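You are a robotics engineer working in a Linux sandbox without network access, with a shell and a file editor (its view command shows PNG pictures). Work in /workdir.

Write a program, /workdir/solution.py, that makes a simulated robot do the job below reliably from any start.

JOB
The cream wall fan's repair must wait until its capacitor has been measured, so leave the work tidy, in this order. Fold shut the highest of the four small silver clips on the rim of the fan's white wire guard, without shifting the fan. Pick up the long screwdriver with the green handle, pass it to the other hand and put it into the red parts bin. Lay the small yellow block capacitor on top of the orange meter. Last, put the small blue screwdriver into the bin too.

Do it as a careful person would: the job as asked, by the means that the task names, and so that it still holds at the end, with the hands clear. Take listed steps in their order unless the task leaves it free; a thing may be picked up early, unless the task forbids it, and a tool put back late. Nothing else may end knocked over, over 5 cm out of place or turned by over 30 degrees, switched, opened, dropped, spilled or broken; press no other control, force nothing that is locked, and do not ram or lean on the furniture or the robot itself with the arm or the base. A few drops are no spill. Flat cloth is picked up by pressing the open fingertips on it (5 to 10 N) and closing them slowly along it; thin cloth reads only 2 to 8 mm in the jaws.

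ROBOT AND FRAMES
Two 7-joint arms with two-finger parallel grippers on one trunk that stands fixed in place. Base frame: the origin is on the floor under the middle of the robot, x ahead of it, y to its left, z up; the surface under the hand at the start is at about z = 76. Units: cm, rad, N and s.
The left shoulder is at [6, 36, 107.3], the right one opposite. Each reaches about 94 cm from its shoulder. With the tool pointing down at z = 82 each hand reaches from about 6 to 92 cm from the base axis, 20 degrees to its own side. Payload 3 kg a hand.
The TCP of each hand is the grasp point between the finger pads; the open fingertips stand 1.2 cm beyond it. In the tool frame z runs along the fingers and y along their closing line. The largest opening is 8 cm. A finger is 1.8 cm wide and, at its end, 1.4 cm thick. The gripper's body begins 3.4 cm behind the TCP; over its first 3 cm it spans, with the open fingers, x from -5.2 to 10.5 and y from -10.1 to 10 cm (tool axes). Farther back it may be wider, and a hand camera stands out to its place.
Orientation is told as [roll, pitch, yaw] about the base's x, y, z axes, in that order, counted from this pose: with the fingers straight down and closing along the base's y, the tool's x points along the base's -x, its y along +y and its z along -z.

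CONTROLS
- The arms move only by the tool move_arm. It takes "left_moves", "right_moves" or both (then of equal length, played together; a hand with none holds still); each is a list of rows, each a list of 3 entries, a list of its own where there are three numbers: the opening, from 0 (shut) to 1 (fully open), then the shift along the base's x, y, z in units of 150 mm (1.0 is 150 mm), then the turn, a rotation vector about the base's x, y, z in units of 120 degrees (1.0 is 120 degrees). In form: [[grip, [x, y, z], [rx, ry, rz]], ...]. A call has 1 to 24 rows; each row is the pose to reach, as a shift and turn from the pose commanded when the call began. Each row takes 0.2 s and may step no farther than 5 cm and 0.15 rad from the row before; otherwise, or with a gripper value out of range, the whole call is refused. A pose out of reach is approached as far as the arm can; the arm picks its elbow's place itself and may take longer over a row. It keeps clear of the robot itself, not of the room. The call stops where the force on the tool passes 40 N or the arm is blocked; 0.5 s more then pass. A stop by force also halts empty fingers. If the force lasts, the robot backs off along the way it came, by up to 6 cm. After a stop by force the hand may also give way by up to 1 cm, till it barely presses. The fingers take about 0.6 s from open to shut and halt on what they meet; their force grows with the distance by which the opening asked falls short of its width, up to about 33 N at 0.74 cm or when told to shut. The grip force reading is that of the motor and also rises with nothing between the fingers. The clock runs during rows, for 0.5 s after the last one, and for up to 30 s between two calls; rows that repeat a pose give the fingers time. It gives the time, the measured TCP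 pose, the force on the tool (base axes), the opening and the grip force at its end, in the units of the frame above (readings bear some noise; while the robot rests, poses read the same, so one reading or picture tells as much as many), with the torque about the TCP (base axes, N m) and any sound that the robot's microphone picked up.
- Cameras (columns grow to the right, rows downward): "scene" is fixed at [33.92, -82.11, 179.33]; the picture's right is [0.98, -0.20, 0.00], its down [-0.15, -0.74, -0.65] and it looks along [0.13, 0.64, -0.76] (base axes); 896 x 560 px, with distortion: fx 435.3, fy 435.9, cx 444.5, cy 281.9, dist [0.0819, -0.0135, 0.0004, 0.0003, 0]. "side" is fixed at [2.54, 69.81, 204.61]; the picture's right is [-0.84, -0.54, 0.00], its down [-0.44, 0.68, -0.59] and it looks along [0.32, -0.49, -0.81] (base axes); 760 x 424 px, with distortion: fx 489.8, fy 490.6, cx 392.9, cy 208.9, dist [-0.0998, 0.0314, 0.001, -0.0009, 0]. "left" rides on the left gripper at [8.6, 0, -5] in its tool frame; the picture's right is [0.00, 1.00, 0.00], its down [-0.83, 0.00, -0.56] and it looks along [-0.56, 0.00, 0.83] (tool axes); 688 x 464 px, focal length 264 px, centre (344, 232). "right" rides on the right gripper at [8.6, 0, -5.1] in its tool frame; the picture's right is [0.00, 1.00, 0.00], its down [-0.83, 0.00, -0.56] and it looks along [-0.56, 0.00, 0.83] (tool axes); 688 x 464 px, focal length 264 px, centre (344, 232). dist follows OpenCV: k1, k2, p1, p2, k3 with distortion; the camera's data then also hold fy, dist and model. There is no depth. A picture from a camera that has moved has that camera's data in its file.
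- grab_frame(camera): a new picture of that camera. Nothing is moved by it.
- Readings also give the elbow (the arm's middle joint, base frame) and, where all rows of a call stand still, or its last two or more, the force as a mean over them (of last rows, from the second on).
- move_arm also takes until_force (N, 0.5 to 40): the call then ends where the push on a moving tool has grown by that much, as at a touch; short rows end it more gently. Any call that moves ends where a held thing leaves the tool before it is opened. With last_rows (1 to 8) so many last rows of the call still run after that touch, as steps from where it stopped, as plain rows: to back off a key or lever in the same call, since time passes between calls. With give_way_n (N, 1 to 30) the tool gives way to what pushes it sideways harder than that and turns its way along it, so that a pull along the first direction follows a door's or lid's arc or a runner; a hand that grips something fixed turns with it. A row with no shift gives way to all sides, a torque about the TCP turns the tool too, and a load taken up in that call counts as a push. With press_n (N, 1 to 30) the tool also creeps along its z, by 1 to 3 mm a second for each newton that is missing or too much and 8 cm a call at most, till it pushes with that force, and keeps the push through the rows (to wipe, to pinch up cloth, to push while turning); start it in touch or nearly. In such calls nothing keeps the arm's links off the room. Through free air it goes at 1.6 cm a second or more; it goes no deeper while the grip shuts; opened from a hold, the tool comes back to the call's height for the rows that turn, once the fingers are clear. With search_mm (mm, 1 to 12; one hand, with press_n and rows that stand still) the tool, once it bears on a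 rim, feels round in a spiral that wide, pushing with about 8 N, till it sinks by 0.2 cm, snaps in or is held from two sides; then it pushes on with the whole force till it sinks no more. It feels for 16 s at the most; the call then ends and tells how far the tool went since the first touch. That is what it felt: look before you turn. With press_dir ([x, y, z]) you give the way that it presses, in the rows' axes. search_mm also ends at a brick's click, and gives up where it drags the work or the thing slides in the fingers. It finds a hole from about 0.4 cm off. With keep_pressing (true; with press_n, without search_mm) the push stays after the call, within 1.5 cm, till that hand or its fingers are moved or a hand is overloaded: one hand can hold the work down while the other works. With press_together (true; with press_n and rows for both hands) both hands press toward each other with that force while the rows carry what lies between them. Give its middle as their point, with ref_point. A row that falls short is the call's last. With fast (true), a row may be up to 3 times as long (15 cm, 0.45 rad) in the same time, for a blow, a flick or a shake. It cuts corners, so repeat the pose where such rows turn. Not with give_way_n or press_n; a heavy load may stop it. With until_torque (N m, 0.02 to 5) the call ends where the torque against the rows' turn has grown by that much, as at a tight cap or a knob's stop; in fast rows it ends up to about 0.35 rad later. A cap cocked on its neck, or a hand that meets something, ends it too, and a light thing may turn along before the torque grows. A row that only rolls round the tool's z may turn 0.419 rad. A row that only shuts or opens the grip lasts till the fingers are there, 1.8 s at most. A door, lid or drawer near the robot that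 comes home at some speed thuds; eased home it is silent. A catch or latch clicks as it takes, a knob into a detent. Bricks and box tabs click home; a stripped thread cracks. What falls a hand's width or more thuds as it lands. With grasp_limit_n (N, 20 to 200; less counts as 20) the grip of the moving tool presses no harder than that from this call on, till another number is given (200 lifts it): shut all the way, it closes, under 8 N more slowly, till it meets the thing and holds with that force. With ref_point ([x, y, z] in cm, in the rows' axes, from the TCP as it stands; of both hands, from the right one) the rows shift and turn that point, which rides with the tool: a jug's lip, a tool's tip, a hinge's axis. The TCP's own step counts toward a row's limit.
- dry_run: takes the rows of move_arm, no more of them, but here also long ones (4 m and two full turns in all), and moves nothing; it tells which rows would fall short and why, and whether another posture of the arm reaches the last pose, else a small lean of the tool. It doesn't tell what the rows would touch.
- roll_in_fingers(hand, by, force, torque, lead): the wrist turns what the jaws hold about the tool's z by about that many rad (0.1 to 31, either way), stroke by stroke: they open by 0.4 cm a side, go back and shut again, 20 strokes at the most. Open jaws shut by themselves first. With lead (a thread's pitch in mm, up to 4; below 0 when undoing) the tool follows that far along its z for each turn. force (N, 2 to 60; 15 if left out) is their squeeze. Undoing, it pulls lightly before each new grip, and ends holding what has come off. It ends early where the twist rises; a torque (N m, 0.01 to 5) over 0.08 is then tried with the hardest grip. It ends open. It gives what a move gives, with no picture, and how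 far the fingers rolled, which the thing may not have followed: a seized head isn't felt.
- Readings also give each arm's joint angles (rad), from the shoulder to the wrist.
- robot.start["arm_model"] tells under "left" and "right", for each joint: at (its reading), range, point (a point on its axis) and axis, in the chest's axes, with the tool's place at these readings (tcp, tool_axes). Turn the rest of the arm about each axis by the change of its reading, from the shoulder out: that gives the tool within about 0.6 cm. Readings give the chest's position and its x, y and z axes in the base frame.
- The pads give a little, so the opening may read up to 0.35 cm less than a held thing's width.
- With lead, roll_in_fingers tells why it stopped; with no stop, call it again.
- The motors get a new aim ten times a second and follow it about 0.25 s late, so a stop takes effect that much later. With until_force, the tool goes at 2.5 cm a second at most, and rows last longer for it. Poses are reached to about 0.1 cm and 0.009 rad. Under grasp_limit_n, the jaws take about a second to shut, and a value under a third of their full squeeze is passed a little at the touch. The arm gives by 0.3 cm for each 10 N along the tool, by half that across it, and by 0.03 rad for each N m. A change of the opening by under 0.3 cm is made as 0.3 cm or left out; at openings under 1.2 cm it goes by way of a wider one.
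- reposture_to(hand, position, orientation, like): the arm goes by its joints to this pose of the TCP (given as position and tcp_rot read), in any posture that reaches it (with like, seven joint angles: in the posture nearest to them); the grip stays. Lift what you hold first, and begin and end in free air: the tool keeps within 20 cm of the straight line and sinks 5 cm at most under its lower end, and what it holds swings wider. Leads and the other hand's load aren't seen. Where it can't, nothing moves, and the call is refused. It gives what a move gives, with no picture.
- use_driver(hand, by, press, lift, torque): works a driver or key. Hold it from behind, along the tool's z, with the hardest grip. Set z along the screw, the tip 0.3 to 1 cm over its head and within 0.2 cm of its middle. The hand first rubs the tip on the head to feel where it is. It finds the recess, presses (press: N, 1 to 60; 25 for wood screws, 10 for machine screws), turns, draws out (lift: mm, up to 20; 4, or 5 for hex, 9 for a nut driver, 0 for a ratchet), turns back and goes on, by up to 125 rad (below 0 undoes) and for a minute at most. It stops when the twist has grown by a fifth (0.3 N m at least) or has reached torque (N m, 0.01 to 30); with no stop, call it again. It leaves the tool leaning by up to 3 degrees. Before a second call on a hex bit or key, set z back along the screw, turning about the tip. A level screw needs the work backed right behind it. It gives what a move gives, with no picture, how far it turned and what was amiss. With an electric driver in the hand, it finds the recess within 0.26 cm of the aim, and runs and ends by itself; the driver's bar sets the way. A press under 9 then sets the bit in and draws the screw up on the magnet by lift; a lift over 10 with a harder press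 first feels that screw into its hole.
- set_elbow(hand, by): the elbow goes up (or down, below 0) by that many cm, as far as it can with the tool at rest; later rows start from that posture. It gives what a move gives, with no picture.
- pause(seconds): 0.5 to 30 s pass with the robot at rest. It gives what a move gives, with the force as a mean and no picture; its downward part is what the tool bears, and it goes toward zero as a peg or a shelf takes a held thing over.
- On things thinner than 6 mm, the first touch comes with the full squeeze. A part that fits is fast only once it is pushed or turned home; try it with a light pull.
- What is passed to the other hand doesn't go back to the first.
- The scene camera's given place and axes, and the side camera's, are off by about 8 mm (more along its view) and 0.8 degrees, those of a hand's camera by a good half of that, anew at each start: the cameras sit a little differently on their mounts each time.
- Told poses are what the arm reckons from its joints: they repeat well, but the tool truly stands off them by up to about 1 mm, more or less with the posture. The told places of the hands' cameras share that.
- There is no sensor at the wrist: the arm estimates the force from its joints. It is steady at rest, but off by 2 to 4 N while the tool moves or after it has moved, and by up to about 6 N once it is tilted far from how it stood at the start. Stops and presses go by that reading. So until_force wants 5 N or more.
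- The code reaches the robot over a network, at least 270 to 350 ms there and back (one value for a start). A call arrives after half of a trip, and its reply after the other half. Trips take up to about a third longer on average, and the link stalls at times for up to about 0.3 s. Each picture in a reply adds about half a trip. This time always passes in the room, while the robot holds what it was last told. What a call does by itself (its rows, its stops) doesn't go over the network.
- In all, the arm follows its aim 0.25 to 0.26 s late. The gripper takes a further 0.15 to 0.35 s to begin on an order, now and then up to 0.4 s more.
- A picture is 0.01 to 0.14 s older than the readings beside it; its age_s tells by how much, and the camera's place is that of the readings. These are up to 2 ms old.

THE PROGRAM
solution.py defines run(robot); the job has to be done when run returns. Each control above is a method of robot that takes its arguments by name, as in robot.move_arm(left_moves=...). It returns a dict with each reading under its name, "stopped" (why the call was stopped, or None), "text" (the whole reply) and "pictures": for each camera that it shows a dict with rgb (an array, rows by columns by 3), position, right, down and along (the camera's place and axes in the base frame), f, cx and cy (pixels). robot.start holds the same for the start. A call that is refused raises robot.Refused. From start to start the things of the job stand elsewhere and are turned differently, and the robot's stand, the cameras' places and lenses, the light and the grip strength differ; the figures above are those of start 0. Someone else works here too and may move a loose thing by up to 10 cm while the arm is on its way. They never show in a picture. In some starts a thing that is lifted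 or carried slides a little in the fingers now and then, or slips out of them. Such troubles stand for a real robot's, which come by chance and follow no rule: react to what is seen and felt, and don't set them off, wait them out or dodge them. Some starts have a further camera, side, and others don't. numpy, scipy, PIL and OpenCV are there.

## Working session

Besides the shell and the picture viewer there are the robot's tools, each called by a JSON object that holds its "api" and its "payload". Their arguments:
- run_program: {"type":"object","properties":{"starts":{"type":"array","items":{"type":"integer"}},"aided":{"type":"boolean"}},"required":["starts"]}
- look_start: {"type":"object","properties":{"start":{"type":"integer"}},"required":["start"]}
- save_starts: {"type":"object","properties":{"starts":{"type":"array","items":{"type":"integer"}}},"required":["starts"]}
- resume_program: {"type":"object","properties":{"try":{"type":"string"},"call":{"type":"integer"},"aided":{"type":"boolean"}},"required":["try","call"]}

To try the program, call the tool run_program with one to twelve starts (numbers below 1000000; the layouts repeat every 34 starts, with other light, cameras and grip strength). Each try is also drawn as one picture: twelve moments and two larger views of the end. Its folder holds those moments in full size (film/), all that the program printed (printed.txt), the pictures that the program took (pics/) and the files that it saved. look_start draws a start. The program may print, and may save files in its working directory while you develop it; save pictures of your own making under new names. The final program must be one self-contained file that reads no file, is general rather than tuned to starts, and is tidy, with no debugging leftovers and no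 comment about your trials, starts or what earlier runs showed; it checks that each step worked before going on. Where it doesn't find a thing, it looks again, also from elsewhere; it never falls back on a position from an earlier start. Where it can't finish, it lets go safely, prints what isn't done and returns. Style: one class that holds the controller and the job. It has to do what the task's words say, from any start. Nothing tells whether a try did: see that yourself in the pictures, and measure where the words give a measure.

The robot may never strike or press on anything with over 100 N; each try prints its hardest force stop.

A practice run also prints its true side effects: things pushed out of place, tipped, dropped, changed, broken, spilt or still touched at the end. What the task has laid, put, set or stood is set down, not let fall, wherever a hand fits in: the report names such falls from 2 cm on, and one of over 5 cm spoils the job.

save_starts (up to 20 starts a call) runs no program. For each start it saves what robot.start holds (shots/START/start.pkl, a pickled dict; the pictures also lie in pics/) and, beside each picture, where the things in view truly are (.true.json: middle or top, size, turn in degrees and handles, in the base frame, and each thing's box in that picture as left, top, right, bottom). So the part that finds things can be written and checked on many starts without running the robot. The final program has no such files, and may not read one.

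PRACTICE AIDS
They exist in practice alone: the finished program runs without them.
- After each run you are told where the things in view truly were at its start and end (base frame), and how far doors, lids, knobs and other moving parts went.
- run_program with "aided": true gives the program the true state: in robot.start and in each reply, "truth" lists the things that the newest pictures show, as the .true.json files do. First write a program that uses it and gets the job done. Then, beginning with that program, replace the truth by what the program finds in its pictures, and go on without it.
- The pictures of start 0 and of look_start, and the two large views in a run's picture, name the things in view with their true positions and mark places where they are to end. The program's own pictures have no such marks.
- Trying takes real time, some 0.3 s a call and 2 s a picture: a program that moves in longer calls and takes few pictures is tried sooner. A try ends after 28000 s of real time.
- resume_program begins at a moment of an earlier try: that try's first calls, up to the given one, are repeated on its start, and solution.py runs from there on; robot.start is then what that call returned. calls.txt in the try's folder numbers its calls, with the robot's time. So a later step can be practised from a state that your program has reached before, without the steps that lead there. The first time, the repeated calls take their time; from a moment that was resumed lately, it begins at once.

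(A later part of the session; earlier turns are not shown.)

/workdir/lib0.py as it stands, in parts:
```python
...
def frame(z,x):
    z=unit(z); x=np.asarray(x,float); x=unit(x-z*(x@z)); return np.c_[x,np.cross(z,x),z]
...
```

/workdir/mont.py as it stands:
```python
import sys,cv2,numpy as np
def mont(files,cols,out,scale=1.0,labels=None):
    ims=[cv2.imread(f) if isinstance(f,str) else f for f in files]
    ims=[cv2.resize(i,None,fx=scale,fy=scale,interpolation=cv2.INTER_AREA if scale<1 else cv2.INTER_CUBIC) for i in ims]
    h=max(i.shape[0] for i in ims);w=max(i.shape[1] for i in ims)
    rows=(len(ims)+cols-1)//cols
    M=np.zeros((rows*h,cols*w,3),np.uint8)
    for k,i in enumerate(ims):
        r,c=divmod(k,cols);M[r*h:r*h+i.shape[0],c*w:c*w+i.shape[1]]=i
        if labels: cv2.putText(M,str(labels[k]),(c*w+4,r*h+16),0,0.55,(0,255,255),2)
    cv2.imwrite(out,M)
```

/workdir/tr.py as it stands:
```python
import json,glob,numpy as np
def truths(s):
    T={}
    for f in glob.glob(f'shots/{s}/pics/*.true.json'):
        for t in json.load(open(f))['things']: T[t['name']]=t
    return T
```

View /workdir/start0/pics/000_scene.png

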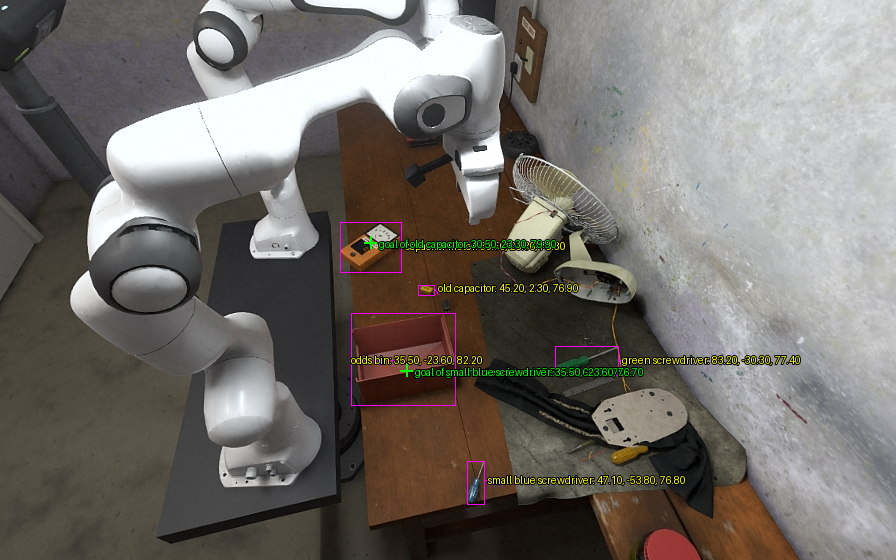

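```bash
cd /workdir; cat summ.py; python3 summ.py | head -60; ls runs/*; cat fanfit.py; python3 -c "
from mont import mont
mont(['shots/0/pics/000_left.png','shots/0/pics/000_right.png','shots/29/pics/000_left.png','shots/29/pics/000_right.png'],2,'v/a.png')"; ls shots/0/pics
```

```text
import json,pickle,glob,os,sys
for s in sorted(int(x) for x in os.listdir('shots')):
    d=pickle.load(open(f'shots/{s}/start.pkl','rb'))
    T={}
    for f in glob.glob(f'shots/{s}/pics/*.true.json'):
        for t in json.load(open(f))['things']: T[t['name']]=t
    print(s,len(d['pictures']),d['left_position'],d['right_position'],d['pictures']['scene']['position'])
    out=[]
    for n,t in T.items():
        if 'clip' in n: out.append(f"{n[:12]} {t['pivot']} {t['axis']} {t['now']}")
        else: out.append(f"{n[:7]} {t['centre']} {t.get('yaw')}"+(f" tilt {t['tilt']}" if t.get('tilt') else ''))
    print('    ',' | '.join(out))
0 4 [54.86, 25.33, 128.45] [50.98, -21.71, 128.83] [ 33.92 -82.11 179.33]
     upper loop-s [79.0, 22.5, 105.7] [0.11, -0.83, 0.54] 80.0 | green s [83.2, -30.3, 77.4] 11.0 | odds bi [35.5, -23.6, 82.2] -90.0 | old cap [45.2, 2.3, 76.9] 146.0 | capacit [30.5, 23.3, 78.3] -54.0 | small b [47.1, -53.8, 76.8] 56.0
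1 4 [50.91, 34.48, 127.08] [48.41, -3.13, 120.67] [ 31.67 -58.84 189.41]
     upper loop-s [84.0, 37.5, 105.7] [0.11, -0.83, 0.54] 80.0 | green s [88.2, -15.2, 77.4] 11.0 | odds bi [43.9, -10.3, 82.2] -17.0 | old cap [50.3, 12.4, 76.9] -33.0 | capacit [40.2, 25.3, 78.3] -52.0 | small b [34.2, -39.7, 76.8] -24.0
2 4 [55.97, 38.67, 126.2] [47.24, -11.16, 125.71] [ 85.84 -52.62 185.24]
     upper loop-s [84.0, 37.5, 105.7] [0.11, -0.83, 0.54] 80.0 | green s [88.2, -15.3, 77.4] 11.0 | odds bi [38.6, -18.1, 82.2] -74.0 | old cap [47.5, -2.6, 76.9] -177.0 | capacit [33.2, 33.6, 78.3] 14.0 | small b [46.8, -38.2, 76.8] 105.0
3 4 [49.19, 29.08, 121.69] [54.86, -15.29, 123.94] [ 68.61  79.78 155.06]
     upper loop-s [79.0, 32.5, 105.7] [0.11, -0.83, 0.54] 80.0 | green s [83.2, -20.3, 77.4] 11.0 | odds bi [38.8, -17.0, 82.2] 27.0 | old cap [28.9, 3.6, 76.9] 47.0 | capacit [32.0, 15.0, 78.3] 108.0 | small b [44.5, -37.2, 76.8] 4.0 | meter t [38.9, 17.2, 79.8] None
4 4 [48.01, 32.71, 122.37] [51.23, -13.48, 124.31] [ 19.98  83.7  151.08]
     upper loop-s [79.0, 32.5, 105.7] [0.11, -0.83, 0.54] 80.0 | green s [83.2, -20.3, 77.4] 11.0 | odds bi [29.6, -20.5, 82.2] -5.0 | old cap [42.5, 0.8, 76.9] -170.0 | capacit [28.6, 10.2, 78.3] -9.0 | small b [46.6, -20.4, 76.8] 15.0
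5 4 [44.86, 31.69, 127.47] [55.12, -17.38, 125.23] [ 91.81  41.13 186.48]
     upper loop-s [89.0, 32.5, 105.7] [0.11, -0.83, 0.54] 80.0 | green s [93.2, -20.3, 77.4] 11.0 | odds bi [43.0, -17.9, 82.2] 27.0 | old cap [53.6, 3.6, 76.9] 40.0 | capacit [44.7, 21.6, 78.3] 156.0 | small b [36.6, -39.5, 76.8] -90.0
6 4 [57.44, 31.36, 122.76] [47.15, -11.51, 129.38] [ 97.84  42.17 186.4 ]
     upper loop-s [89.0, 32.5, 105.7] [0.11, -0.83, 0.54] 80.0 | green s [93.2, -20.2, 77.4] 11.0 | odds bi [42.6, -7.5, 82.2] 177.0 | old cap [58.7, -12.6, 76.9] -57.0 | capacit [46.6, 21.9, 78.3] 146.0 | small b [36.6, -38.9, 76.8] 29.0 | meter t [50.6, 27.9, 79.8] None
7 4 [55.41, 38.17, 130.39] [46.54, -13.79, 130.55] [ 87.29 -41.51 185.07]
     upper loop-s [74.0, 32.5, 105.7] [0.11, -0.83, 0.54] 80.0 | green s [78.2, -20.2, 77.4] 11.0 | odds bi [31.8, -18.2, 82.2] 101.0 | old cap [23.9, 4.7, 76.9] 72.0 | capacit [41.6, 31.0, 78.3] 64.0 | small b [37.9, -44.6, 76.8] 143.0
8 4 [44.78, 40.53, 119.91] [54.35, -5.22, 119.93] [ 87.46 -80.69 162.67]
     upper loop-s [89.0, 42.5, 105.7] [0.11, -0.83, 0.54] 80.0 | green s [93.2, -10.3, 77.4] 11.0 | odds bi [46.3, -1.7, 82.2] 8.0 | old cap [39.2, 26.7, 76.9] -167.0 | capacit [41.1, 37.4, 78.3] 68.0 | small b [40.5, -33.2, 76.8] 21.0 | meter t [47.8, 34.7, 79.8] None
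9 4 [58.29, 30.73, 129.33] [53.84, -12.15, 123.09] [ 34.3  -69.69 177.03]
     upper loop-s [84.0, 27.5, 105.7] [0.11, -0.83, 0.54] 80.0 | green s [88.2, -25.2, 77.4] 11.0 | odds bi [37.0, -32.2, 82.2] 14.0 | old cap [38.5, -11.8, 76.9] -51.0 | capacit [49.2, 20.2, 78.3] -17.0 | small b [53.8, -21.6, 76.8] 59.0
10 4 [45.33, 23.97, 126.97] [61.76, -23.44, 127.44] [ 74.52  73.68 161.92]
     upper loop-s [79.0, 27.5, 105.7] [0.11, -0.83, 0.54] 80.0 | green s [83.2, -25.3, 77.4] 11.0 | odds bi [31.5, -22.0, 82.2] -10.0 | old cap [25.1, -3.9, 76.9] -117.0 | capacit [37.0, 16.8, 78.3] 14.0 | small b [48.8, -33.9, 76.8] 87.0
11 4 [47.55, 37.47, 128.04] [55.86, -4.31, 123.41] [ 88.86  76.76 152.94]
     upper loop-s [79.0, 32.5, 105.7] [0.11, -0.83, 0.54] 80.0 | green s [83.2, -20.3, 77.4] 11.0 | odds bi [34.2, -2.3, 82.2] 107.0 | old cap [26.3, 14.0, 76.9] 152.0 | capacit [40.9, 29.1, 78.3] 161.0 | small b [44.5, -34.9, 76.8] 54.0
12 4 [57.54, 38.31, 124.08] [48.17, -6.14, 120.82] [ 28.94  80.3  151.39]
     upper loop-s [79.0, 32.5, 105.7] [0.11, -0.83, 0.54] 80.0 | green s [83.2, -20.2, 77.4] 11.0 | odds bi [39.1, -14.4, 82.2] -85.0 | old cap [35.1, 0.3, 76.9] 38.0 | capacit [45.2, 30.4, 78.3] -60.0 | small b [44.4, -38.1, 76.8] 85.0
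13 4 [53.11, 35.14, 122.45] [48.24, -4.95, 127.52] [ 62.1  -89.01 160.89]
     upper loop-s [89.0, 32.5, 105.7] [0.11, -0.83, 0.54] 80.0 | green s [93.2, -20.2, 77.4] 11.0 | odds bi [45.3, -13.3, 82.2] -157.0 | old cap [39.2, 23.9, 76.9] -17.0 | capacit [45.5, 37.7, 78.3] 44.0 | small b [36.0, -39.8, 76.8] -88.0 | meter t [50.5, 32.5, 79.8] None
14 4 [56.19, 37.56, 125.41] [55.93, -2.15, 123.22] [ 77.29 -64.59 184.34]
     upper loop-s [84.0, 37.5, 105.7] [0.11, -0.83, 0.54] 80.0 | green s [88.2, -15.2, 77.4] 11.0 | odds bi [44.0, -17.1, 82.2] -89.0 | old cap [31.5, 14.2, 76.9] 105.0 | capacit [45.0, 42.6, 78.3] 29.0 | small b [33.2, -36.4, 76.8] 90.0
15 4 [46.97, 33.17, 124.68] [47.72, -9.01, 119.66] [ 59.33 -72.72 172.27]
     upper loop-s [79.0, 32.5, 105.7] [0.11, -0.83, 0.54] 80.0 | green s [83.2, -20.3, 77.4] 11.0 | odds bi [43.0, -21.0, 82.2] -5.0 | old cap [25.7, 6.2, 76.9] -146.0 | capacit [30.6, 29.0, 78.3] 38.0 | small b [29.8, -25.0, 76.8] -62.0
16 4 [40.26, 40.22, 122.59] [48.46, 1.72, 123.24] [ 82.65  89.6  155.35]
     upper loop-s [79.0, 37.5, 105.7] [0.11, -0.83, 0.54] 80.0 | green s [83.2, -15.3, 77.4] 11.0 | odds bi [29.6, -0.5, 82.2] -179.0 | old cap [31.7, 15.6, 76.9] 112.0 | capacit [43.7, 37.7, 78.3] 111.0 | small b [41.9, -19.4, 76.8] 44.0 | meter n [40.8, 35.1, 79.8] None | meter t [50.4, 40.3, 79.8] None
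17 4 [56.72, 31.94, 121.73] [60.58, -14.22, 125.88] [ 82.61 -96.59 197.11]
     upper loop-s [79.0, 27.5, 105.7] [0.11, -0.83, 0.54] 80.0 | green s [83.2, -25.2, 77.4] 11.0 | odds bi [33.3, -16.2, 82.2] -154.0 | old cap [27.9, 7.4, 76.9] 159.0 | capacit [42.0, 27.5, 78.3] 178.0 | small b [44.3, -39.4, 76.8] 42.0 | meter t [42.2, 34.7, 79.8] None
18 4 [53.1, 30.31, 129.93] [56.47, -22.75, 124.16] [ 10.67 -86.06 159.39]
     upper loop-s [79.0, 22.5, 105.7] [0.11, -0.83, 0.54] 80.0 | green s [83.2, -30.3, 77.4] 11.0 | odds bi [34.8, -19.5, 82.2] -178.0 | old cap [25.6, -3.2, 76.9] -167.0 | capacit [35.5, 26.7, 78.3] 90.0 | small b [33.4, -42.9, 76.8] -84.0
19 4 [55.55, 28.71, 121.98] [55.7, -17.36, 129.85] [ 76.13 -79.57 158.97]
     upper loop-s [79.0, 32.5, 105.7] [0.11, -0.83, 0.54] 80.0 | green s [83.2, -20.3, 77.4] 11.0 | odds bi [37.0, -15.0, 82.2] 0.0 | old cap [47.3, -8.7, 76.9] -106.0 | capacit [40.5, 10.4, 78.3] 0.0 | small b [35.5, -34.6, 76.8] 43.0 | red mot [75.5, 20.3, 83.2] None
20 4 [44.01, 42.99, 123.26] [48.04, -6.64, 122.58] [ 53.95 -78.06 165.39]
     upper loop-s [79.0, 32.5, 105.7] [0.11, -0.83, 0.54] 80.0 | green s [83.2, -20.3, 77.4] 11.0 | odds bi [38.8, -3.5, 82.2] 177.0 | old cap [29.2, 25.7, 76.9] -89.0 | capacit [37.6, 40.9, 78.3] 158.0 | small b [39.5, -40.5, 76.8] -96.0 | meter t [40.3, 47.6, 79.8] None | meter n [37.5, 37.0, 79.8] None
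21 4 [54.3, 32.09, 124.46] [59.85, -20.97, 128.72] [ 48.75 -81.64 174.74]
     upper loop-s [84.0, 27.5, 105.7] [0.11, -0.83, 0.54] 80.0 | green s [88.2, -25.3, 77.4] 11.0 | odds bi [39.7, -22.8, 82.2] 92.0 | old cap [47.9, -2.5, 76.9] -33.0 | capacit [36.2, 19.3, 78.3] 18.0 | small b [33.1, -47.9, 76.8] -119.0
22 4 [47.64, 34.42, 120.78] [54.08, -13.84, 129.57] [ 77.56  63.5  187.32]
     upper loop-s [84.0, 32.5, 105.7] [0.11, -0.83, 0.54] 80.0 | green s [88.2, -20.3, 77.4] 11.0 | odds bi [42.7, -17.9, 82.2] 122.0 | old cap [43.0, -1.8, 76.9] 170.0 | capacit [45.8, 37.3, 78.3] -3.0 | small b [31.7, -41.2, 76.8] -158.0 | meter t [45.4, 30.1, 79.8] None
23 4 [49.56, 46.4, 120.41] [51.97, -11.23, 120.47] [ 86.15 -60.3  176.91]
     upper loop-s [84.0, 32.5, 105.7] [0.11, -0.83, 0.54] 80.0 | green s [88.2, -20.3, 77.4] 11.0 | odds bi [40.1, -7.9, 82.2] -159.0 | old cap [30.3, 24.3, 76.9] 110.0 | capacit [41.7, 31.9, 78.3] 21.0 | small b [48.1, -31.8, 76.8] -83.0
24 4 [47.82, 39.93, 126.64] [51.24, -3.3, 124.12] [  11.84 -117.15  171.24]
     upper loop-s [79.0, 37.5, 105.7] [0.11, -0.83, 0.54] 80.0 | green s [83.2, -15.3, 77.4] 11.0 | odds bi [36.5, -14.4, 82.2] -24.0 | old cap [26.4, 20.6, 76.9] 130.0 | capacit [42.7, 31.3, 78.3] 49.0 | small b [29.7, -40.0, 76.8] 171.0
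25 4 [44.01, 31.43, 129.93] [55.67, -5.87, 123.3] [ 76.65 117.2  181.34]
     upper loop-s [84.0, 32.5, 105.7] [0.11, -0.83, 0.54] 80.0 | green s [88.2, -20.3, 77.4] 11.0 | odds bi [40.4, -17.8, 82.2] -23.0 | old cap [50.3, 4.7, 76.9] -69.0 | capacit [52.8, 41.5, 78.3] -84.0 | small b [37.7, -42.3, 76.8] -160.0
26 4 [47.98, 40.45, 122.28] [63.74, -17.2, 120.91] [ 59.67 -67.09 177.61]
     upper loop-s [79.0, 32.5, 105.7] [0.11, -0.83, 0.54] 80.0 | green s [83.2, -20.3, 77.4] 11.0 | odds bi [36.1, -12.4, 82.2] -78.0 | old cap [48.9, 16.2, 76.9] 96.0 | capacit [35.6, 20.3, 78.3] 42.0 | small b [41.4, -38.7, 76.8] -8.0 | brown s [92.0, -5.6, 91.4] None | black w [93.4, -9.4, 90.3] None
27 4 [59.48, 33.9, 122.8] [61.95, -15.93, 125.16] [ 43.11  51.04 185.01]
     upper loop-s [79.0, 32.5, 105.7] [0.11, -0.83, 0.54] 80.0 | green s [83.2, -20.3, 77.4] 11.0 | odds bi [33.5, -20.8, 82.2] 122.0 | old cap [36.7, -1.6, 76.9] -108.0 | capacit [33.1, 22.6, 78.3] -32.0 | small b [46.4, -40.4, 76.8] 59.0 | fan rot [90.8, 25.5, 92.5] None | red mot [75.5, 20.3, 83.2] None
28 4 [48.19, 38.2, 127.46] [60.34, -3.67, 119.55] [  9.92  83.06 161.94]
     upper loop-s [89.0, 42.5, 105.7] [0.11, -0.83, 0.54] 80.0 | green s [93.2, -10.3, 77.4] 11.0 | odds bi [50.2, -8.5, 82.2] 166.0 | old cap [53.1, 11.6, 76.9] -70.0 | capacit [51.0, 43.5, 78.3] -120.0 | small b [39.7, -33.7, 76.8] 70.0
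29 4 [53.59, 34.93, 126.12] [54.49, -8.19, 124.43] [ 98.16 -74.5  216.83]
     upper loop-s [94.0, 37.5, 105.7] [0.11, -0.83, 0.54] 80.0 | green s [98.2, -15.3, 77.4] 11.0 | odds bi [54.1, -17.5, 82.2] -91.0 | old cap [48.1, 9.6, 76.9] 81.0 | capacit [47.6, 27.5, 78.3] -16.0 | small b [46.5, -37.9, 76.8] 98.0
runs/003_start0:
bin0.pkl
bin0.png
calls.txt
clip0.pkl
clip0.png
clip1.pkl
clip1.png
clip2.pkl
clip2.png
clip3.pkl
clip3.png
film
film.png
pics
printed.txt
sc.pkl
sc.png
sd.pkl
sd.png
solution.py

runs/004_start0:
bin1.pkl
bin1.png
blue.pkl
blue.png
calls.txt
cap.pkl
cap.png
film
film.png
green.pkl
green.png
h0.pkl
h0.png
h1.pkl
h1.png
h2.pkl
h2.png
meter.pkl
meter.png
pics
printed.txt
shut.pkl
shut.png
solution.py

runs/005_start0:
cal_left0.pkl
cal_left0.png
cal_left1.pkl
cal_left1.png
cal_left10.pkl
cal_left10.png
cal_left2.pkl
cal_left2.png
cal_left3.pkl
cal_left3.png
cal_left4.pkl
cal_left4.png
cal_left5.pkl
cal_left5.png
cal_left6.pkl
cal_left6.png
cal_left7.pkl
cal_left7.png
cal_left8.pkl
cal_left8.png
cal_left9.pkl
cal_left9.png
cal_right0.pkl
cal_right0.png
cal_right1.pkl
cal_right1.png
cal_right2.pkl
cal_right2.png
cal_right4.pkl
cal_right4.png
cal_right5.pkl
cal_right5.png
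cal_right6.pkl
cal_right6.png
cal_right7.pkl
cal_right7.png
cal_right8.pkl
cal_right8.png
cal_right9.pkl
cal_right9.png
calls.txt
clip0.pkl
clip0.png
clip1.pkl
clip1.png
clip2.pkl
clip2.png
clip3.pkl
clip3.png
clip4.pkl
clip4.png
clip5.pkl
clip5.png
film
film.png
fin_left0.pkl
fin_left0.png
fin_left4.pkl
fin_left4.png
fin_left7.pkl
fin_left7.png
fin_right0.pkl
fin_right0.png
fin_right4.pkl
fin_right4.png
fin_right7.pkl
fin_right7.png
pics
printed.txt
solution.py

runs/006_start0:
a0.pkl
a0.png
a1.pkl
a1.png
a2.pkl
a2.png
calls.txt
clip0.pkl
clip0.png
clip1.pkl
clip1.png
clip2.pkl
clip2.png
clip3.pkl
clip3.png
clip4.pkl
clip4.png
clip5.pkl
clip5.png
film
film.png
pics
printed.txt
solution.py

runs/007_start0:
b0.pkl
b0.png
b1.pkl
b1.png
b2.pkl
b2.png
b3.pkl
b3.png
calls.txt
film
film.png
g0.pkl
g0.png
g1.pkl
g1.png
g2.pkl
g2.png
g3.pkl
g3.png
g3s.pkl
g3s.png
g4.pkl
g4.png
pics
printed.txt
solution.py
from sfm import *
from scipy.optimize import minimize
from scipy.ndimage import map_coordinates
c=load('cal0.pkl')
P=[corr(load(f)[0],c['left']) for f in sorted(glob.glob('runs/005_start0/clip*.pkl')+glob.glob('runs/003_start0/clip*.pkl'))]
piv=np.array([79.0,22.5,105.7]); tan=unit([0.11,-0.83,0.54]); ax=unit([0.77,0.41,0.47]); ax=unit(ax-tan*(ax@tan)); rad=np.cross(tan,ax)
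F0=np.c_[ax,rad,tan]
def grads(p,s):
    g=cv2.GaussianBlur(np.log(p['rgb'].astype('f4').mean(2)+15),(0,0),s); return cv2.Sobel(g,-1,1,0)/8,cv2.Sobel(g,-1,0,1)/8
def model(x):
    F=Rot.from_rotvec(F0@[0,x[3]*.05,x[4]*.05]).as_matrix()@F0; top=piv+F0@x[:3]; R=17.5+x[5]
    return top-F[:,1]*R,F,R
th=np.radians(np.arange(-75,75,1.0))
def score(x,G):
    C,F,R=model(x); X=C+R*(np.cos(th)[:,None]*F[:,1]+np.sin(th)[:,None]*F[:,2]); T=-np.sin(th)[:,None]*F[:,1]+np.cos(th)[:,None]*F[:,2]
    s=0
    for p,(gx,gy) in zip(P,G):
        n=np.cross(X-p['position'],T); n/=np.linalg.norm(n,axis=1)[:,None]
        for sg in(-1,1):
            u=proj(p,X+sg*n*0.21); d=proj(p,X+n)-proj(p,X); d/=np.linalg.norm(d,axis=1)[:,None]
            v=map_coordinates(gx,u.T[::-1],order=1)*d[:,0]+map_coordinates(gy,u.T[::-1],order=1)*d[:,1]
            s+=np.tanh(np.abs(v)*8).mean()
    return -s
if __name__=='__main__':
    x=np.array([0.1,-0.3,0.1,-0.1,1.2,1.1,0.])
    for s in(1.3,0.8):
        G=[grads(p,s) for p in P]
        best=None
        for k in range(3):
            r=minimize(score,x+np.random.randn(7)*0.15*s*(k>0),args=(G,),method='Nelder-Mead',options=dict(maxfev=1200,initial_simplex=None if 0 else x+np.random.randn(8,7)*0.25*s))
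            if best is None or r.fun<best.fun: best=r
        x=best.x; print(s,np.round(x,2),best.fun)
    C,F,R=model(x); print(C,F.T,R,0.25+x[6]*.2); print('pivot in frame',(piv-C)@F)
    for X in([78.3,22.6,106.0],[78,22.7,106.2],[89.1,32.2,82.1],[99.7,-1.8,95.6],[90.8,15.5,92.5],[82.0,9.6,86.1],[91.2,5.3,89.1]): print(np.round((np.array(X)-C)@F,2))
    pickle.dump((C,F,R),open('fan0.pkl','wb'))
000_left.json
000_left.png
000_left.true.json
000_right.json
000_right.png
000_right.true.json
000_scene.json
000_scene.png
000_scene.true.json
000_side.json
000_side.png
000_side.true.json
```

View /workdir/v/a.png

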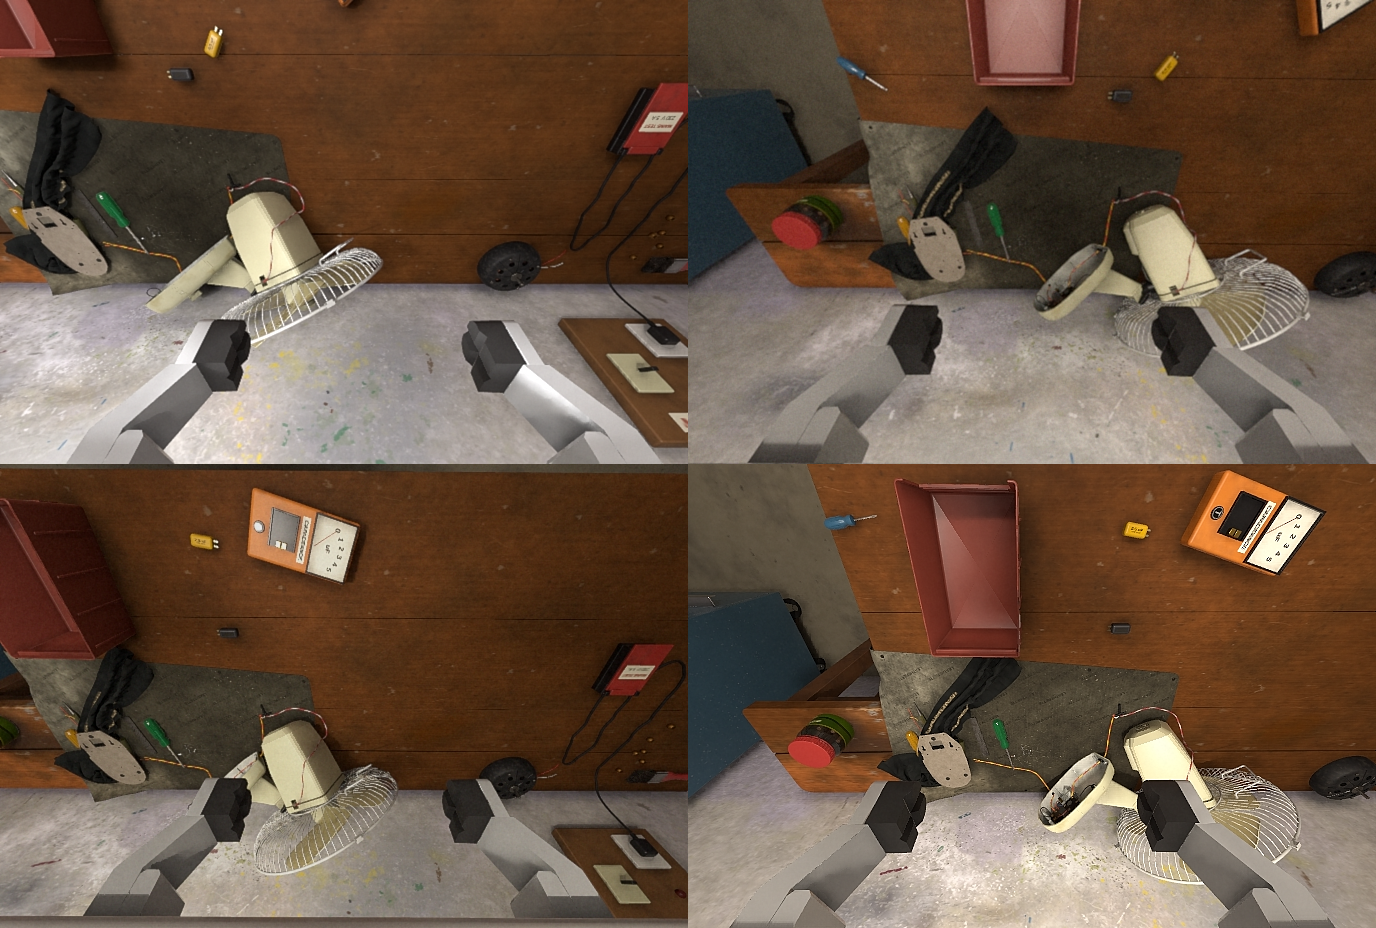

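```bash
mkdir -p /workdir/src && cd /workdir && cat > src/head.py <<'EOF'
"""Leave the fan repair tidy: shut the top guard clip, hand the green screwdriver over and put it in
the bin, lay the capacitor on the meter, put the blue screwdriver in the bin.

Lengths are in cm and angles in degrees unless they are joint angles. A place is (x, y, z, yaw): where
a thing's own origin rests and how it is turned. Everything is found with the two hand cameras.
"""
from itertools import combinations, product
from types import SimpleNamespace

import cv2
import numpy as np
from scipy.optimize import least_squares, minimize
from scipy.spatial.transform import Rotation

X, Y, UP = np.eye(3)
SIDE = {"left": 1, "right": -1}
OTHER = {"left": "right", "right": "left"}
TOOL_DOWN = np.diag([-1.0, 1.0, -1.0])
BENCH_HEIGHT = 76.0
CAMERA_IN_TOOL = np.array([8.6, 0.0, -5.05])
HOVER = 14.0

# The hand as boxes in the tool frame: (x0, x1, y0, y1, z0, z1).
HAND_BOXES = [(-2, 2, -10.2, 10.2, -11, -3.4), (-5.2, -2.8, -1.8, 1.8, -8.5, -4.6),
              (8.0, 11.0, -1.4, 1.4, -8.3, -5.1), (3, 8, -0.6, 0.6, -10, -8),
              (-4.5, 4.5, -4.5, 4.5, -16, -11), (-3.2, 3.2, -10, 10, -16, -11)]

# The fan in its own frame, whose origin lies on the bench under the middle of the guard's rim.
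RIM_CENTRE = np.array([0.0, 0.0, 17.08])
RIM_RADIUS = 18.93
FAN_AXIS = np.array([0.859, 0.0, 0.512])
CLIP_RADIAL = np.array([-0.397, 0.632, 0.666])
CLIP_TANGENT = np.cross(FAN_AXIS, CLIP_RADIAL)
FAN_BODY = [(-6.4, 0, 13.2, 7.5), (-10.3, 0, 10.9, 7.5), (-14.6, 0, 8.4, 7), (-18.5, 0, 6.1, 6),
            (-15.6, -19.8, 5.5, 6), (-12.8, -24.9, 9, 6), (-10, -30, 13, 6), (-15.1, -18.9, 12, 6),
            (-11.4, -24.5, 17, 6)]

# The other things as boxes in their own frames. A screwdriver's x runs from its handle to its tip.
SOLIDS = {"bin": (-7.5, 7.5, -11.75, 11.75, 0, 12.5), "meter": (-5, 5, -9, 9, 0, 4.6),
          "capacitor": (-1.9, 2.6, -1, 1, 0, 1.8), "green": (-9.8, 9.3, -1.25, 1.25, 0, 2.5),
          "blue": (-4.6, 4.5, -0.85, 0.85, 0, 1.7)}
EOF
cat > src/geom.py <<'EOF'


def turn(axis, degrees):
    return Rotation.from_rotvec(np.radians(degrees) * np.asarray(axis)).as_matrix()


def tool_axes(yaw, pitch=0.0, roll=0.0):
    """Fingers down, the camera behind them as seen along yaw; pitch lifts the camera's side."""
    return Rotation.from_euler("ZYX", [yaw, pitch, roll], degrees=True).as_matrix() @ TOOL_DOWN


def placed(place, points):
    """Points of a thing's own frame in the base frame."""
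    return np.asarray(points) @ turn(UP, place[3]).T + place[:3]


def box_points(box, spacing):
    """A grid of points on the faces of a box."""
    ticks = [np.linspace(a, b, 1 + int(np.ceil((b - a) / spacing))) for a, b in np.reshape(box, (3, 2))]
    return np.array([p for p in product(*ticks) if any(v in (t[0], t[-1]) for v, t in zip(p, ticks))])


def finger_points(opening):
    """The corners of both fingers in the tool frame, at the tip, the middle and the root."""
    return np.array([[(x, side * (opening / 2 + out), z)
                      for z, thick in ((1.2, 1.4), (-1.0, 1.6), (-3.4, 2.7))
                      for x in (-0.9, 0.9) for out in (0, thick)] for side in (-1, 1)])


class Job:
    """The controller of both arms and the job that they do."""

    def __init__(self, robot):
        self.robot = robot
        self.state = robot.start
        self.arms = {hand: self.read_arm(hand) for hand in SIDE}
        self.opening = {hand: min(8.0, self.state[hand + "_grip_width"]) for hand in SIDE}
        self.hand_points = np.vstack([box_points(box, 2.6) for box in HAND_BOXES])
        self.mount = {hand: np.zeros(6) for hand in SIDE}
        self.bench = BENCH_HEIGHT
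        self.places = {}
        self.held = {}
        self.passed_over = False

    # ---- kinematics

    def read_arm(self, hand):
        model = self.state["arm_model"][hand]
        chest, origin = np.array(self.state["chest axes"]).T, np.array(self.state["chest position"])
        axes = np.array(model["axis"]) @ chest.T
        axes /= np.linalg.norm(axes, axis=1, keepdims=True)
        low, high = np.array(model["range"]).T
        return SimpleNamespace(
            at=np.array(model["at"]), low=low, high=high, axes=axes,
            points=np.array(model["point"]) @ chest.T + origin, tcp=chest @ model["tcp"] + origin,
            tool=Rotation.from_matrix(chest @ np.array(model["tool_axes"]).T).as_matrix())

    def joints(self, hand):
        return np.array([self.state[hand + "_joint angles"]])

    def pose(self, hand):
        return (np.array(self.state[hand + "_position"]),
                Rotation.from_euler("xyz", self.state[hand + "_tcp_rot"]).as_matrix() @ TOOL_DOWN)

    def chain(self, hand, q):
        """For each row of joint angles: the TCP, the tool's axes, and the joints' points and axes."""
        arm = self.arms[hand]
        rot, shift = np.tile(np.eye(3), (len(q), 1, 1)), np.zeros((len(q), 3))
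        points, axes = np.empty((2, len(q), 7, 3))
        for i, change in enumerate((q - arm.at).T):
            points[:, i], axes[:, i] = rot @ arm.points[i] + shift, rot @ arm.axes[i]
            rot = rot @ Rotation.from_rotvec(np.outer(change, arm.axes[i])).as_matrix()
            shift = points[:, i] - rot @ arm.points[i]
        return rot @ arm.tcp + shift, rot @ arm.tool, points, axes

    def solve(self, hand, p, rot, seed=None):
        """Joint angles for many poses and how strained each posture is (infinitely, if out of reach)."""
        arm = self.arms[hand]
        if seed is None:
            seeds = [np.tile([0, 0.3, 0, 1.7, 0, 1.6, wrist], (len(p), 1)) for wrist in (1.6, -1.6)]
            q, strain = map(np.array, zip(*[self.solve(hand, p, rot, s) for s in seeds]))
            best = strain.argmin(0), np.arange(len(p))
            return q[best], strain[best]
        middle, half = (arm.high + arm.low) / 2, (arm.high - arm.low) / 2
        low, high = arm.low + 0.05, arm.high - 0.05
        low[3] = 0.5
        q = np.array(seed, float)
        for step in range(40):
            tcp, tool, points, axes = self.chain(hand, q)
            error = np.hstack([(p - tcp) / 30, Rotation.from_matrix(rot @ tool.transpose(0, 2, 1)).as_rotvec()])
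            jac_t = np.concatenate([np.cross(axes, tcp[:, None] - points) / 30, axes], axis=2)
            ease = -(((q - middle) / half) ** 9 + q * [0, 0, 0.25, 0, 0.02, 0, 0]) * (step < 30)
            rest = error[..., None] - jac_t.transpose(0, 2, 1) @ ease[..., None]
            change = ease + (jac_t @ np.linalg.solve(jac_t.transpose(0, 2, 1) @ jac_t + 1e-3 * np.eye(6), rest))[..., 0]
            q = np.clip(q + change / np.maximum(1, np.abs(change).max(1, keepdims=True) / 0.4), low, high)
        strain = (((q - middle) / half) ** 8).sum(1) + 0.3 * q[:, 2] ** 2 + 2 * np.maximum(0, 0.9 - q[:, 3])
        return q, np.where(np.linalg.norm(error, axis=1) < 0.004, strain, np.inf)

    # ---- room around the arms

    def distance(self, points, skip=()):
        """How far points are from the nearest known thing."""
        gap = np.full(points.shape[:-1], 50.0)
        for name, place in self.places.items():
            if name in skip:
                continue
            local = (points - place[:3]) @ turn(UP, place[3])
            if name == "fan":
                for *centre, radius in FAN_BODY:
                    gap = np.minimum(gap, np.linalg.norm(local - centre, axis=-1) - radius)
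                depth = (local - RIM_CENTRE) @ FAN_AXIS
                out = np.linalg.norm(local - RIM_CENTRE - depth[..., None] * FAN_AXIS, axis=-1)
                beyond = np.stack([out - RIM_RADIUS + 3, np.abs(depth + 1) - 1], axis=-1)
                gap = np.minimum(gap, np.linalg.norm(np.maximum(beyond, 0), axis=-1) - 3.5)
            else:
                low, high = np.reshape(SOLIDS[name], (3, 2)).T
                beyond = np.maximum(low - local, local - high)
                gap = np.minimum(gap, np.linalg.norm(np.maximum(beyond, 0), axis=-1) + np.minimum(beyond.max(-1), 0))
        return gap

    def room(self, hand, q, opening, skip=()):
        """For each posture, the least gap between the arm, its hand or its load and what stands about."""
        tcp, tool, joints, _ = self.chain(hand, q)
        tips = finger_points(opening).reshape(-1, 3)
        if hand in self.held:
            load = self.held[hand]
            tips = np.vstack([tips, box_points(SOLIDS[load.name], 4) @ load.axes.T + load.origin])
        points = np.vstack([self.hand_points, tips]) @ tool.transpose(0, 2, 1) + tcp[:, None]
        links = np.linspace(joints[:, 3], joints[:, 5], 7, axis=1)
        return np.min([self.distance(points, skip).min(1),
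                       points[:, :len(self.hand_points), 2].min(1) - self.bench,
                       np.minimum(self.distance(links), links[..., 2] - self.bench).min(1) - 7.5], axis=0)

    def costs(self, hand, p, rot, opening, skip=(), margin=1.5, rise=HOVER):
        """Postures from which poses are entered from above, and what speaks against each pose."""
        q, cost = self.solve(hand, p, rot)
        ok = np.isfinite(cost)
        if ok.any():
            room = self.room(hand, q[ok], opening, skip)
            q[ok], above = self.solve(hand, (p + rise * UP)[ok], rot[ok], q[ok])
            cost[ok] += above + np.where(room > margin / 8, 6 * np.maximum(0, 1 - room / margin) ** 2, np.inf)
        return q, cost
EOF
cat > offl.py <<'EOF'
import pickle,numpy as np,types,importlib,time,sys
from tr import truths
def build(parts):
    ns={}; exec(''.join(open(f'src/{p}.py').read() for p in parts),ns); return ns
NAMES={'green screwdriver':'green','odds bin':'bin','old capacitor':'capacitor','capacitor meter':'meter','small blue screwdriver':'blue'}
def true_places(T):
    P={}
    for n,k in NAMES.items():
        if n in T: P[k]=np.array([*T[n]['centre'][:2],76.2 if k=='green' else 76.0,T[n]['yaw']])
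    c=T.get('upper loop-side guard clip')
    if c: P['fan']=np.array([c['pivot'][0]+12.53,c['pivot'][1]-6.55,76,30.27])
    return P
def job(ns,s):
    r=types.SimpleNamespace(start=pickle.load(open(f'shots/{s}/start.pkl','rb')))
    j=ns['Job'](r); j.places=true_places(truths(s)); return j
EOF
python3 - <<'EOF'
from offl import *
ns=build(['head','geom']); globals().update(ns)
j=job(ns,0)
print(j.arms['left'].low,j.arms['left'].high,j.arms['right'].low,j.arms['right'].high, len(j.hand_points))
print(placed(j.places['fan'],RIM_CENTRE+RIM_RADIUS*CLIP_RADIAL), placed(j.places['fan'],np.array(FAN_BODY)[:,:3]).round(1))
yaws=np.arange(-180,180,15)
for h,p in(('left',(45,10,78)),('right',(40,-40,78)),('left',(37,-25,85)),('right',(30,-40,78))):
    t=time.time()
    q,c=j.solve(h,np.tile(p,(len(yaws),1)),np.array([tool_axes(y) for y in yaws]))
    print(h,p,time.time()-t); print(dict(zip(yaws.tolist(),c.round(1).tolist())))
for s in (1,5,29):
    print(job(ns,s).places)
EOF
```

```text
[-2.86234 -1.72788 -2.86234  0.10472 -2.86234 -0.57596 -3.64774] [2.86234 1.72788 2.86234 3.03687 2.86234 3.12414 2.07694] [-2.86234 -1.72788 -2.86234  0.10472 -2.86234 -0.57596 -3.64774] [2.86234 1.72788 2.86234 3.03687 2.86234 3.12414 2.07694] 310
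[ 79.00877863  22.4943831  105.68738   ] [[ 86.   12.7  89.2]
 [ 82.6  10.8  86.9]
 [ 78.9   8.6  84.4]
 [ 75.6   6.6  82.1]
 [ 88.   -9.   81.5]
 [ 93.  -12.   85. ]
 [ 98.  -15.   89. ]
 [ 88.   -8.   88. ]
 [ 94.  -11.   93. ]]
left (45, 10, 78) 0.04825448989868164
{-180: 0.0, -165: 0.0, -150: 0.0, -135: 0.0, -120: 0.0, -105: 0.0, -90: 0.0, -75: 0.0, -60: 0.0, -45: 0.0, -30: 0.0, -15: 0.0, 0: 0.0, 15: 0.0, 30: 0.1, 45: 0.1, 60: 0.2, 75: 0.2, 90: 0.4, 105: 0.5, 120: 0.3, 135: 0.2, 150: 0.1, 165: 0.1}
right (40, -40, 78) 0.0437929630279541
{-180: 0.4, -165: 0.4, -150: 0.5, -135: 0.5, -120: 0.4, -105: 0.4, -90: 0.4, -75: 0.4, -60: 0.4, -45: 0.4, -30: 0.4, -15: 0.4, 0: 0.4, 15: 0.4, 30: 0.4, 45: 0.4, 60: 0.4, 75: 0.4, 90: 0.4, 105: 0.4, 120: 0.4, 135: 0.4, 150: 0.4, 165: 0.4}
left (37, -25, 85) 0.04704165458679199
{-180: 0.0, -165: 0.0, -150: 0.0, -135: 0.0, -120: 0.0, -105: 0.0, -90: 0.0, -75: 0.0, -60: 0.0, -45: 0.0, -30: 0.0, -15: 0.0, 0: 0.0, 15: 0.1, 30: 0.2, 45: 0.3, 60: 0.6, 75: 1.0, 90: 0.5, 105: 0.3, 120: 0.1, 135: 0.1, 150: 0.0, 165: 0.0}
right (30, -40, 78) 0.051271915435791016
{-180: 0.8, -165: 0.8, -150: 0.8, -135: 0.8, -120: 0.8, -105: 0.8, -90: inf, -75: 0.8, -60: 0.8, -45: 0.8, -30: 0.8, -15: 0.8, 0: 0.8, 15: 0.8, 30: 0.8, 45: 0.8, 60: 0.8, 75: 0.8, 90: 1.6, 105: 1.2, 120: 1.0, 135: 0.8, 150: 0.7, 165: 0.8}
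{'green': array([ 88.2, -15.2,  76.2,  11. ]), 'bin': array([ 43.9, -10.3,  76. , -17. ]), 'capacitor': array([ 50.3,  12.4,  76. , -33. ]), 'meter': array([ 40.2,  25.3,  76. , -52. ]), 'blue': array([ 34.2, -39.7,  76. , -24. ]), 'fan': array([96.53, 30.95, 76.  , 30.27])}
{'green': array([ 93.2, -20.3,  76.2,  11. ]), 'bin': array([ 43. , -17.9,  76. ,  27. ]), 'capacitor': array([53.6,  3.6, 76. , 40. ]), 'meter': array([ 44.7,  21.6,  76. , 156. ]), 'blue': array([ 36.6, -39.5,  76. , -90. ]), 'fan': array([101.53,  25.95,  76.  ,  30.27])}
{'green': array([ 98.2, -15.3,  76.2,  11. ]), 'bin': array([ 54.1, -17.5,  76. , -91. ]), 'capacitor': array([48.1,  9.6, 76. , 81. ]), 'meter': array([ 47.6,  27.5,  76. , -16. ]), 'blue': array([ 46.5, -37.9,  76. ,  98. ]), 'fan': array([106.53,  30.95,  76.  ,  30.27])}
```

```bash
cd /workdir && sed -i 's/for wrist in (1.6, -1.6)/for wrist in (0.7, -2.3)/' src/geom.py && python3 - <<'EOF'
from offl import *
ns=build(['head','geom']); globals().update(ns)
from scipy.spatial import cKDTree
j=job(ns,0)
def linkpts(h,q):
    tcp,tool,J,_=j.chain(h,q)
    L=np.linspace(J[:,3],J[:,5],7,axis=1)
    return tcp,tool,L
for rel in (90,70,55):
  res=[]
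  for sg in(1,-1):
    RR=tool_axes(180,30); pR=np.array([-5.5,0,0.4])
    RL=turn(X,sg*rel)@tool_axes(0,33); pL=np.array([7.1,0,0])-0.6*RL[:,2]
    A=j.hand_points@RR.T+pR; Bp=j.hand_points@RL.T+pL
    print('rel',rel*sg,'hand gap',cKDTree(A).query(Bp)[0].min().round(1))
    C=list(product(range(-180,180,30),(0,),(-60,-45,-30,-15,0),(40,50,60),(-20,-10,0,10,20),(90,)))
    Q=np.array([turn(UP,h)@turn(Y,e)@turn(X,sg*r) for h,e,r,*_ in C]); O=np.array([c[3:] for c in C],float)
    qr,cr=j.solve('right',O+Q@pR,Q@RR); ql,cl=j.solve('left',O+Q@pL,Q@RL)
    _,_,Lr=linkpts('right',qr); _,_,Ll=linkpts('left',ql)
    d=np.linalg.norm(Lr[:,:,None]-Ll[:,None],axis=-1).min((1,2))
    low=np.minimum((A@Q.transpose(0,2,1))[...,2].min(1),(Bp@Q.transpose(0,2,1))[...,2].min(1))
    c=cr+cl
    for h in range(-180,180,30):
        m=np.array([x[0]==h for x in C]); i=np.where(m)[0][np.argmin(c[m])]
        print(' sg',sg,C[i],c[i].round(2),'n<0.7',(c[m]<0.7).sum(),'link d',d[i].round(1),'low',low[i].round(1))
  break
EOF
```

```text
rel 90 hand gap 6.8
 sg 1 (-180, 0, -60, 40, -20, 90) 0.03 n<0.7 12 link d 32.2 low -7.7
 sg 1 (-150, 0, -60, 40, -20, 90) 0.0 n<0.7 32 link d 26.3 low -7.7
 sg 1 (-120, 0, -60, 40, -10, 90) 0.0 n<0.7 41 link d 18.8 low -7.7
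 sg 1 (-90, 0, -45, 40, -10, 90) 0.0 n<0.7 34 link d 13.8 low -5.6
 sg 1 (-60, 0, -45, 40, 0, 90) 0.0 n<0.7 26 link d 3.8 low -5.6
 sg 1 (-30, 0, -60, 40, 0, 90) 0.0 n<0.7 23 link d 9.1 low -7.7
 sg 1 (0, 0, -60, 50, 10, 90) 0.01 n<0.7 23 link d 15.6 low -7.7
 sg 1 (30, 0, -60, 50, 20, 90) 0.02 n<0.7 27 link d 24.6 low -7.7
 sg 1 (60, 0, -60, 40, 20, 90) 0.05 n<0.7 32 link d 33.3 low -7.7
 sg 1 (90, 0, -30, 40, 20, 90) 0.35 n<0.7 22 link d 36.6 low -7.7
 sg 1 (120, 0, -45, 50, 20, 90) 0.33 n<0.7 48 link d 34.2 low -5.6
 sg 1 (150, 0, -60, 60, -20, 90) 0.24 n<0.7 63 link d 43.6 low -7.7
rel -90 hand gap 6.8
 sg -1 (-180, 0, 0, 40, 0, 90) 0.01 n<0.7 39 link d 25.5 low -10.2
 sg -1 (-150, 0, -30, 40, 0, 90) 0.0 n<0.7 22 link d 10.2 low -7.7
 sg -1 (-120, 0, -30, 40, 10, 90) 0.0 n<0.7 17 link d 3.7 low -7.7
 sg -1 (-90, 0, -45, 40, 10, 90) 0.0 n<0.7 21 link d 12.8 low -5.6
 sg -1 (-60, 0, -30, 40, 20, 90) 0.0 n<0.7 26 link d 18.8 low -7.7
 sg -1 (-30, 0, -15, 40, 20, 90) 0.0 n<0.7 22 link d 24.1 low -9.3
 sg -1 (0, 0, 0, 40, 20, 90) 0.0 n<0.7 38 link d 31.5 low -10.2
 sg -1 (30, 0, 0, 50, 20, 90) 0.02 n<0.7 63 link d 40.2 low -10.2
 sg -1 (60, 0, 0, 50, 20, 90) 0.23 n<0.7 52 link d 44.8 low -10.2
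 sg -1 (90, 0, -60, 60, -20, 90) 0.42 n<0.7 11 link d 29.6 low -7.7
 sg -1 (120, 0, 0, 50, -20, 90) 0.06 n<0.7 42 link d 35.1 low -10.2
 sg -1 (150, 0, 0, 50, -10, 90) 0.01 n<0.7 48 link d 31.7 low -10.2
```

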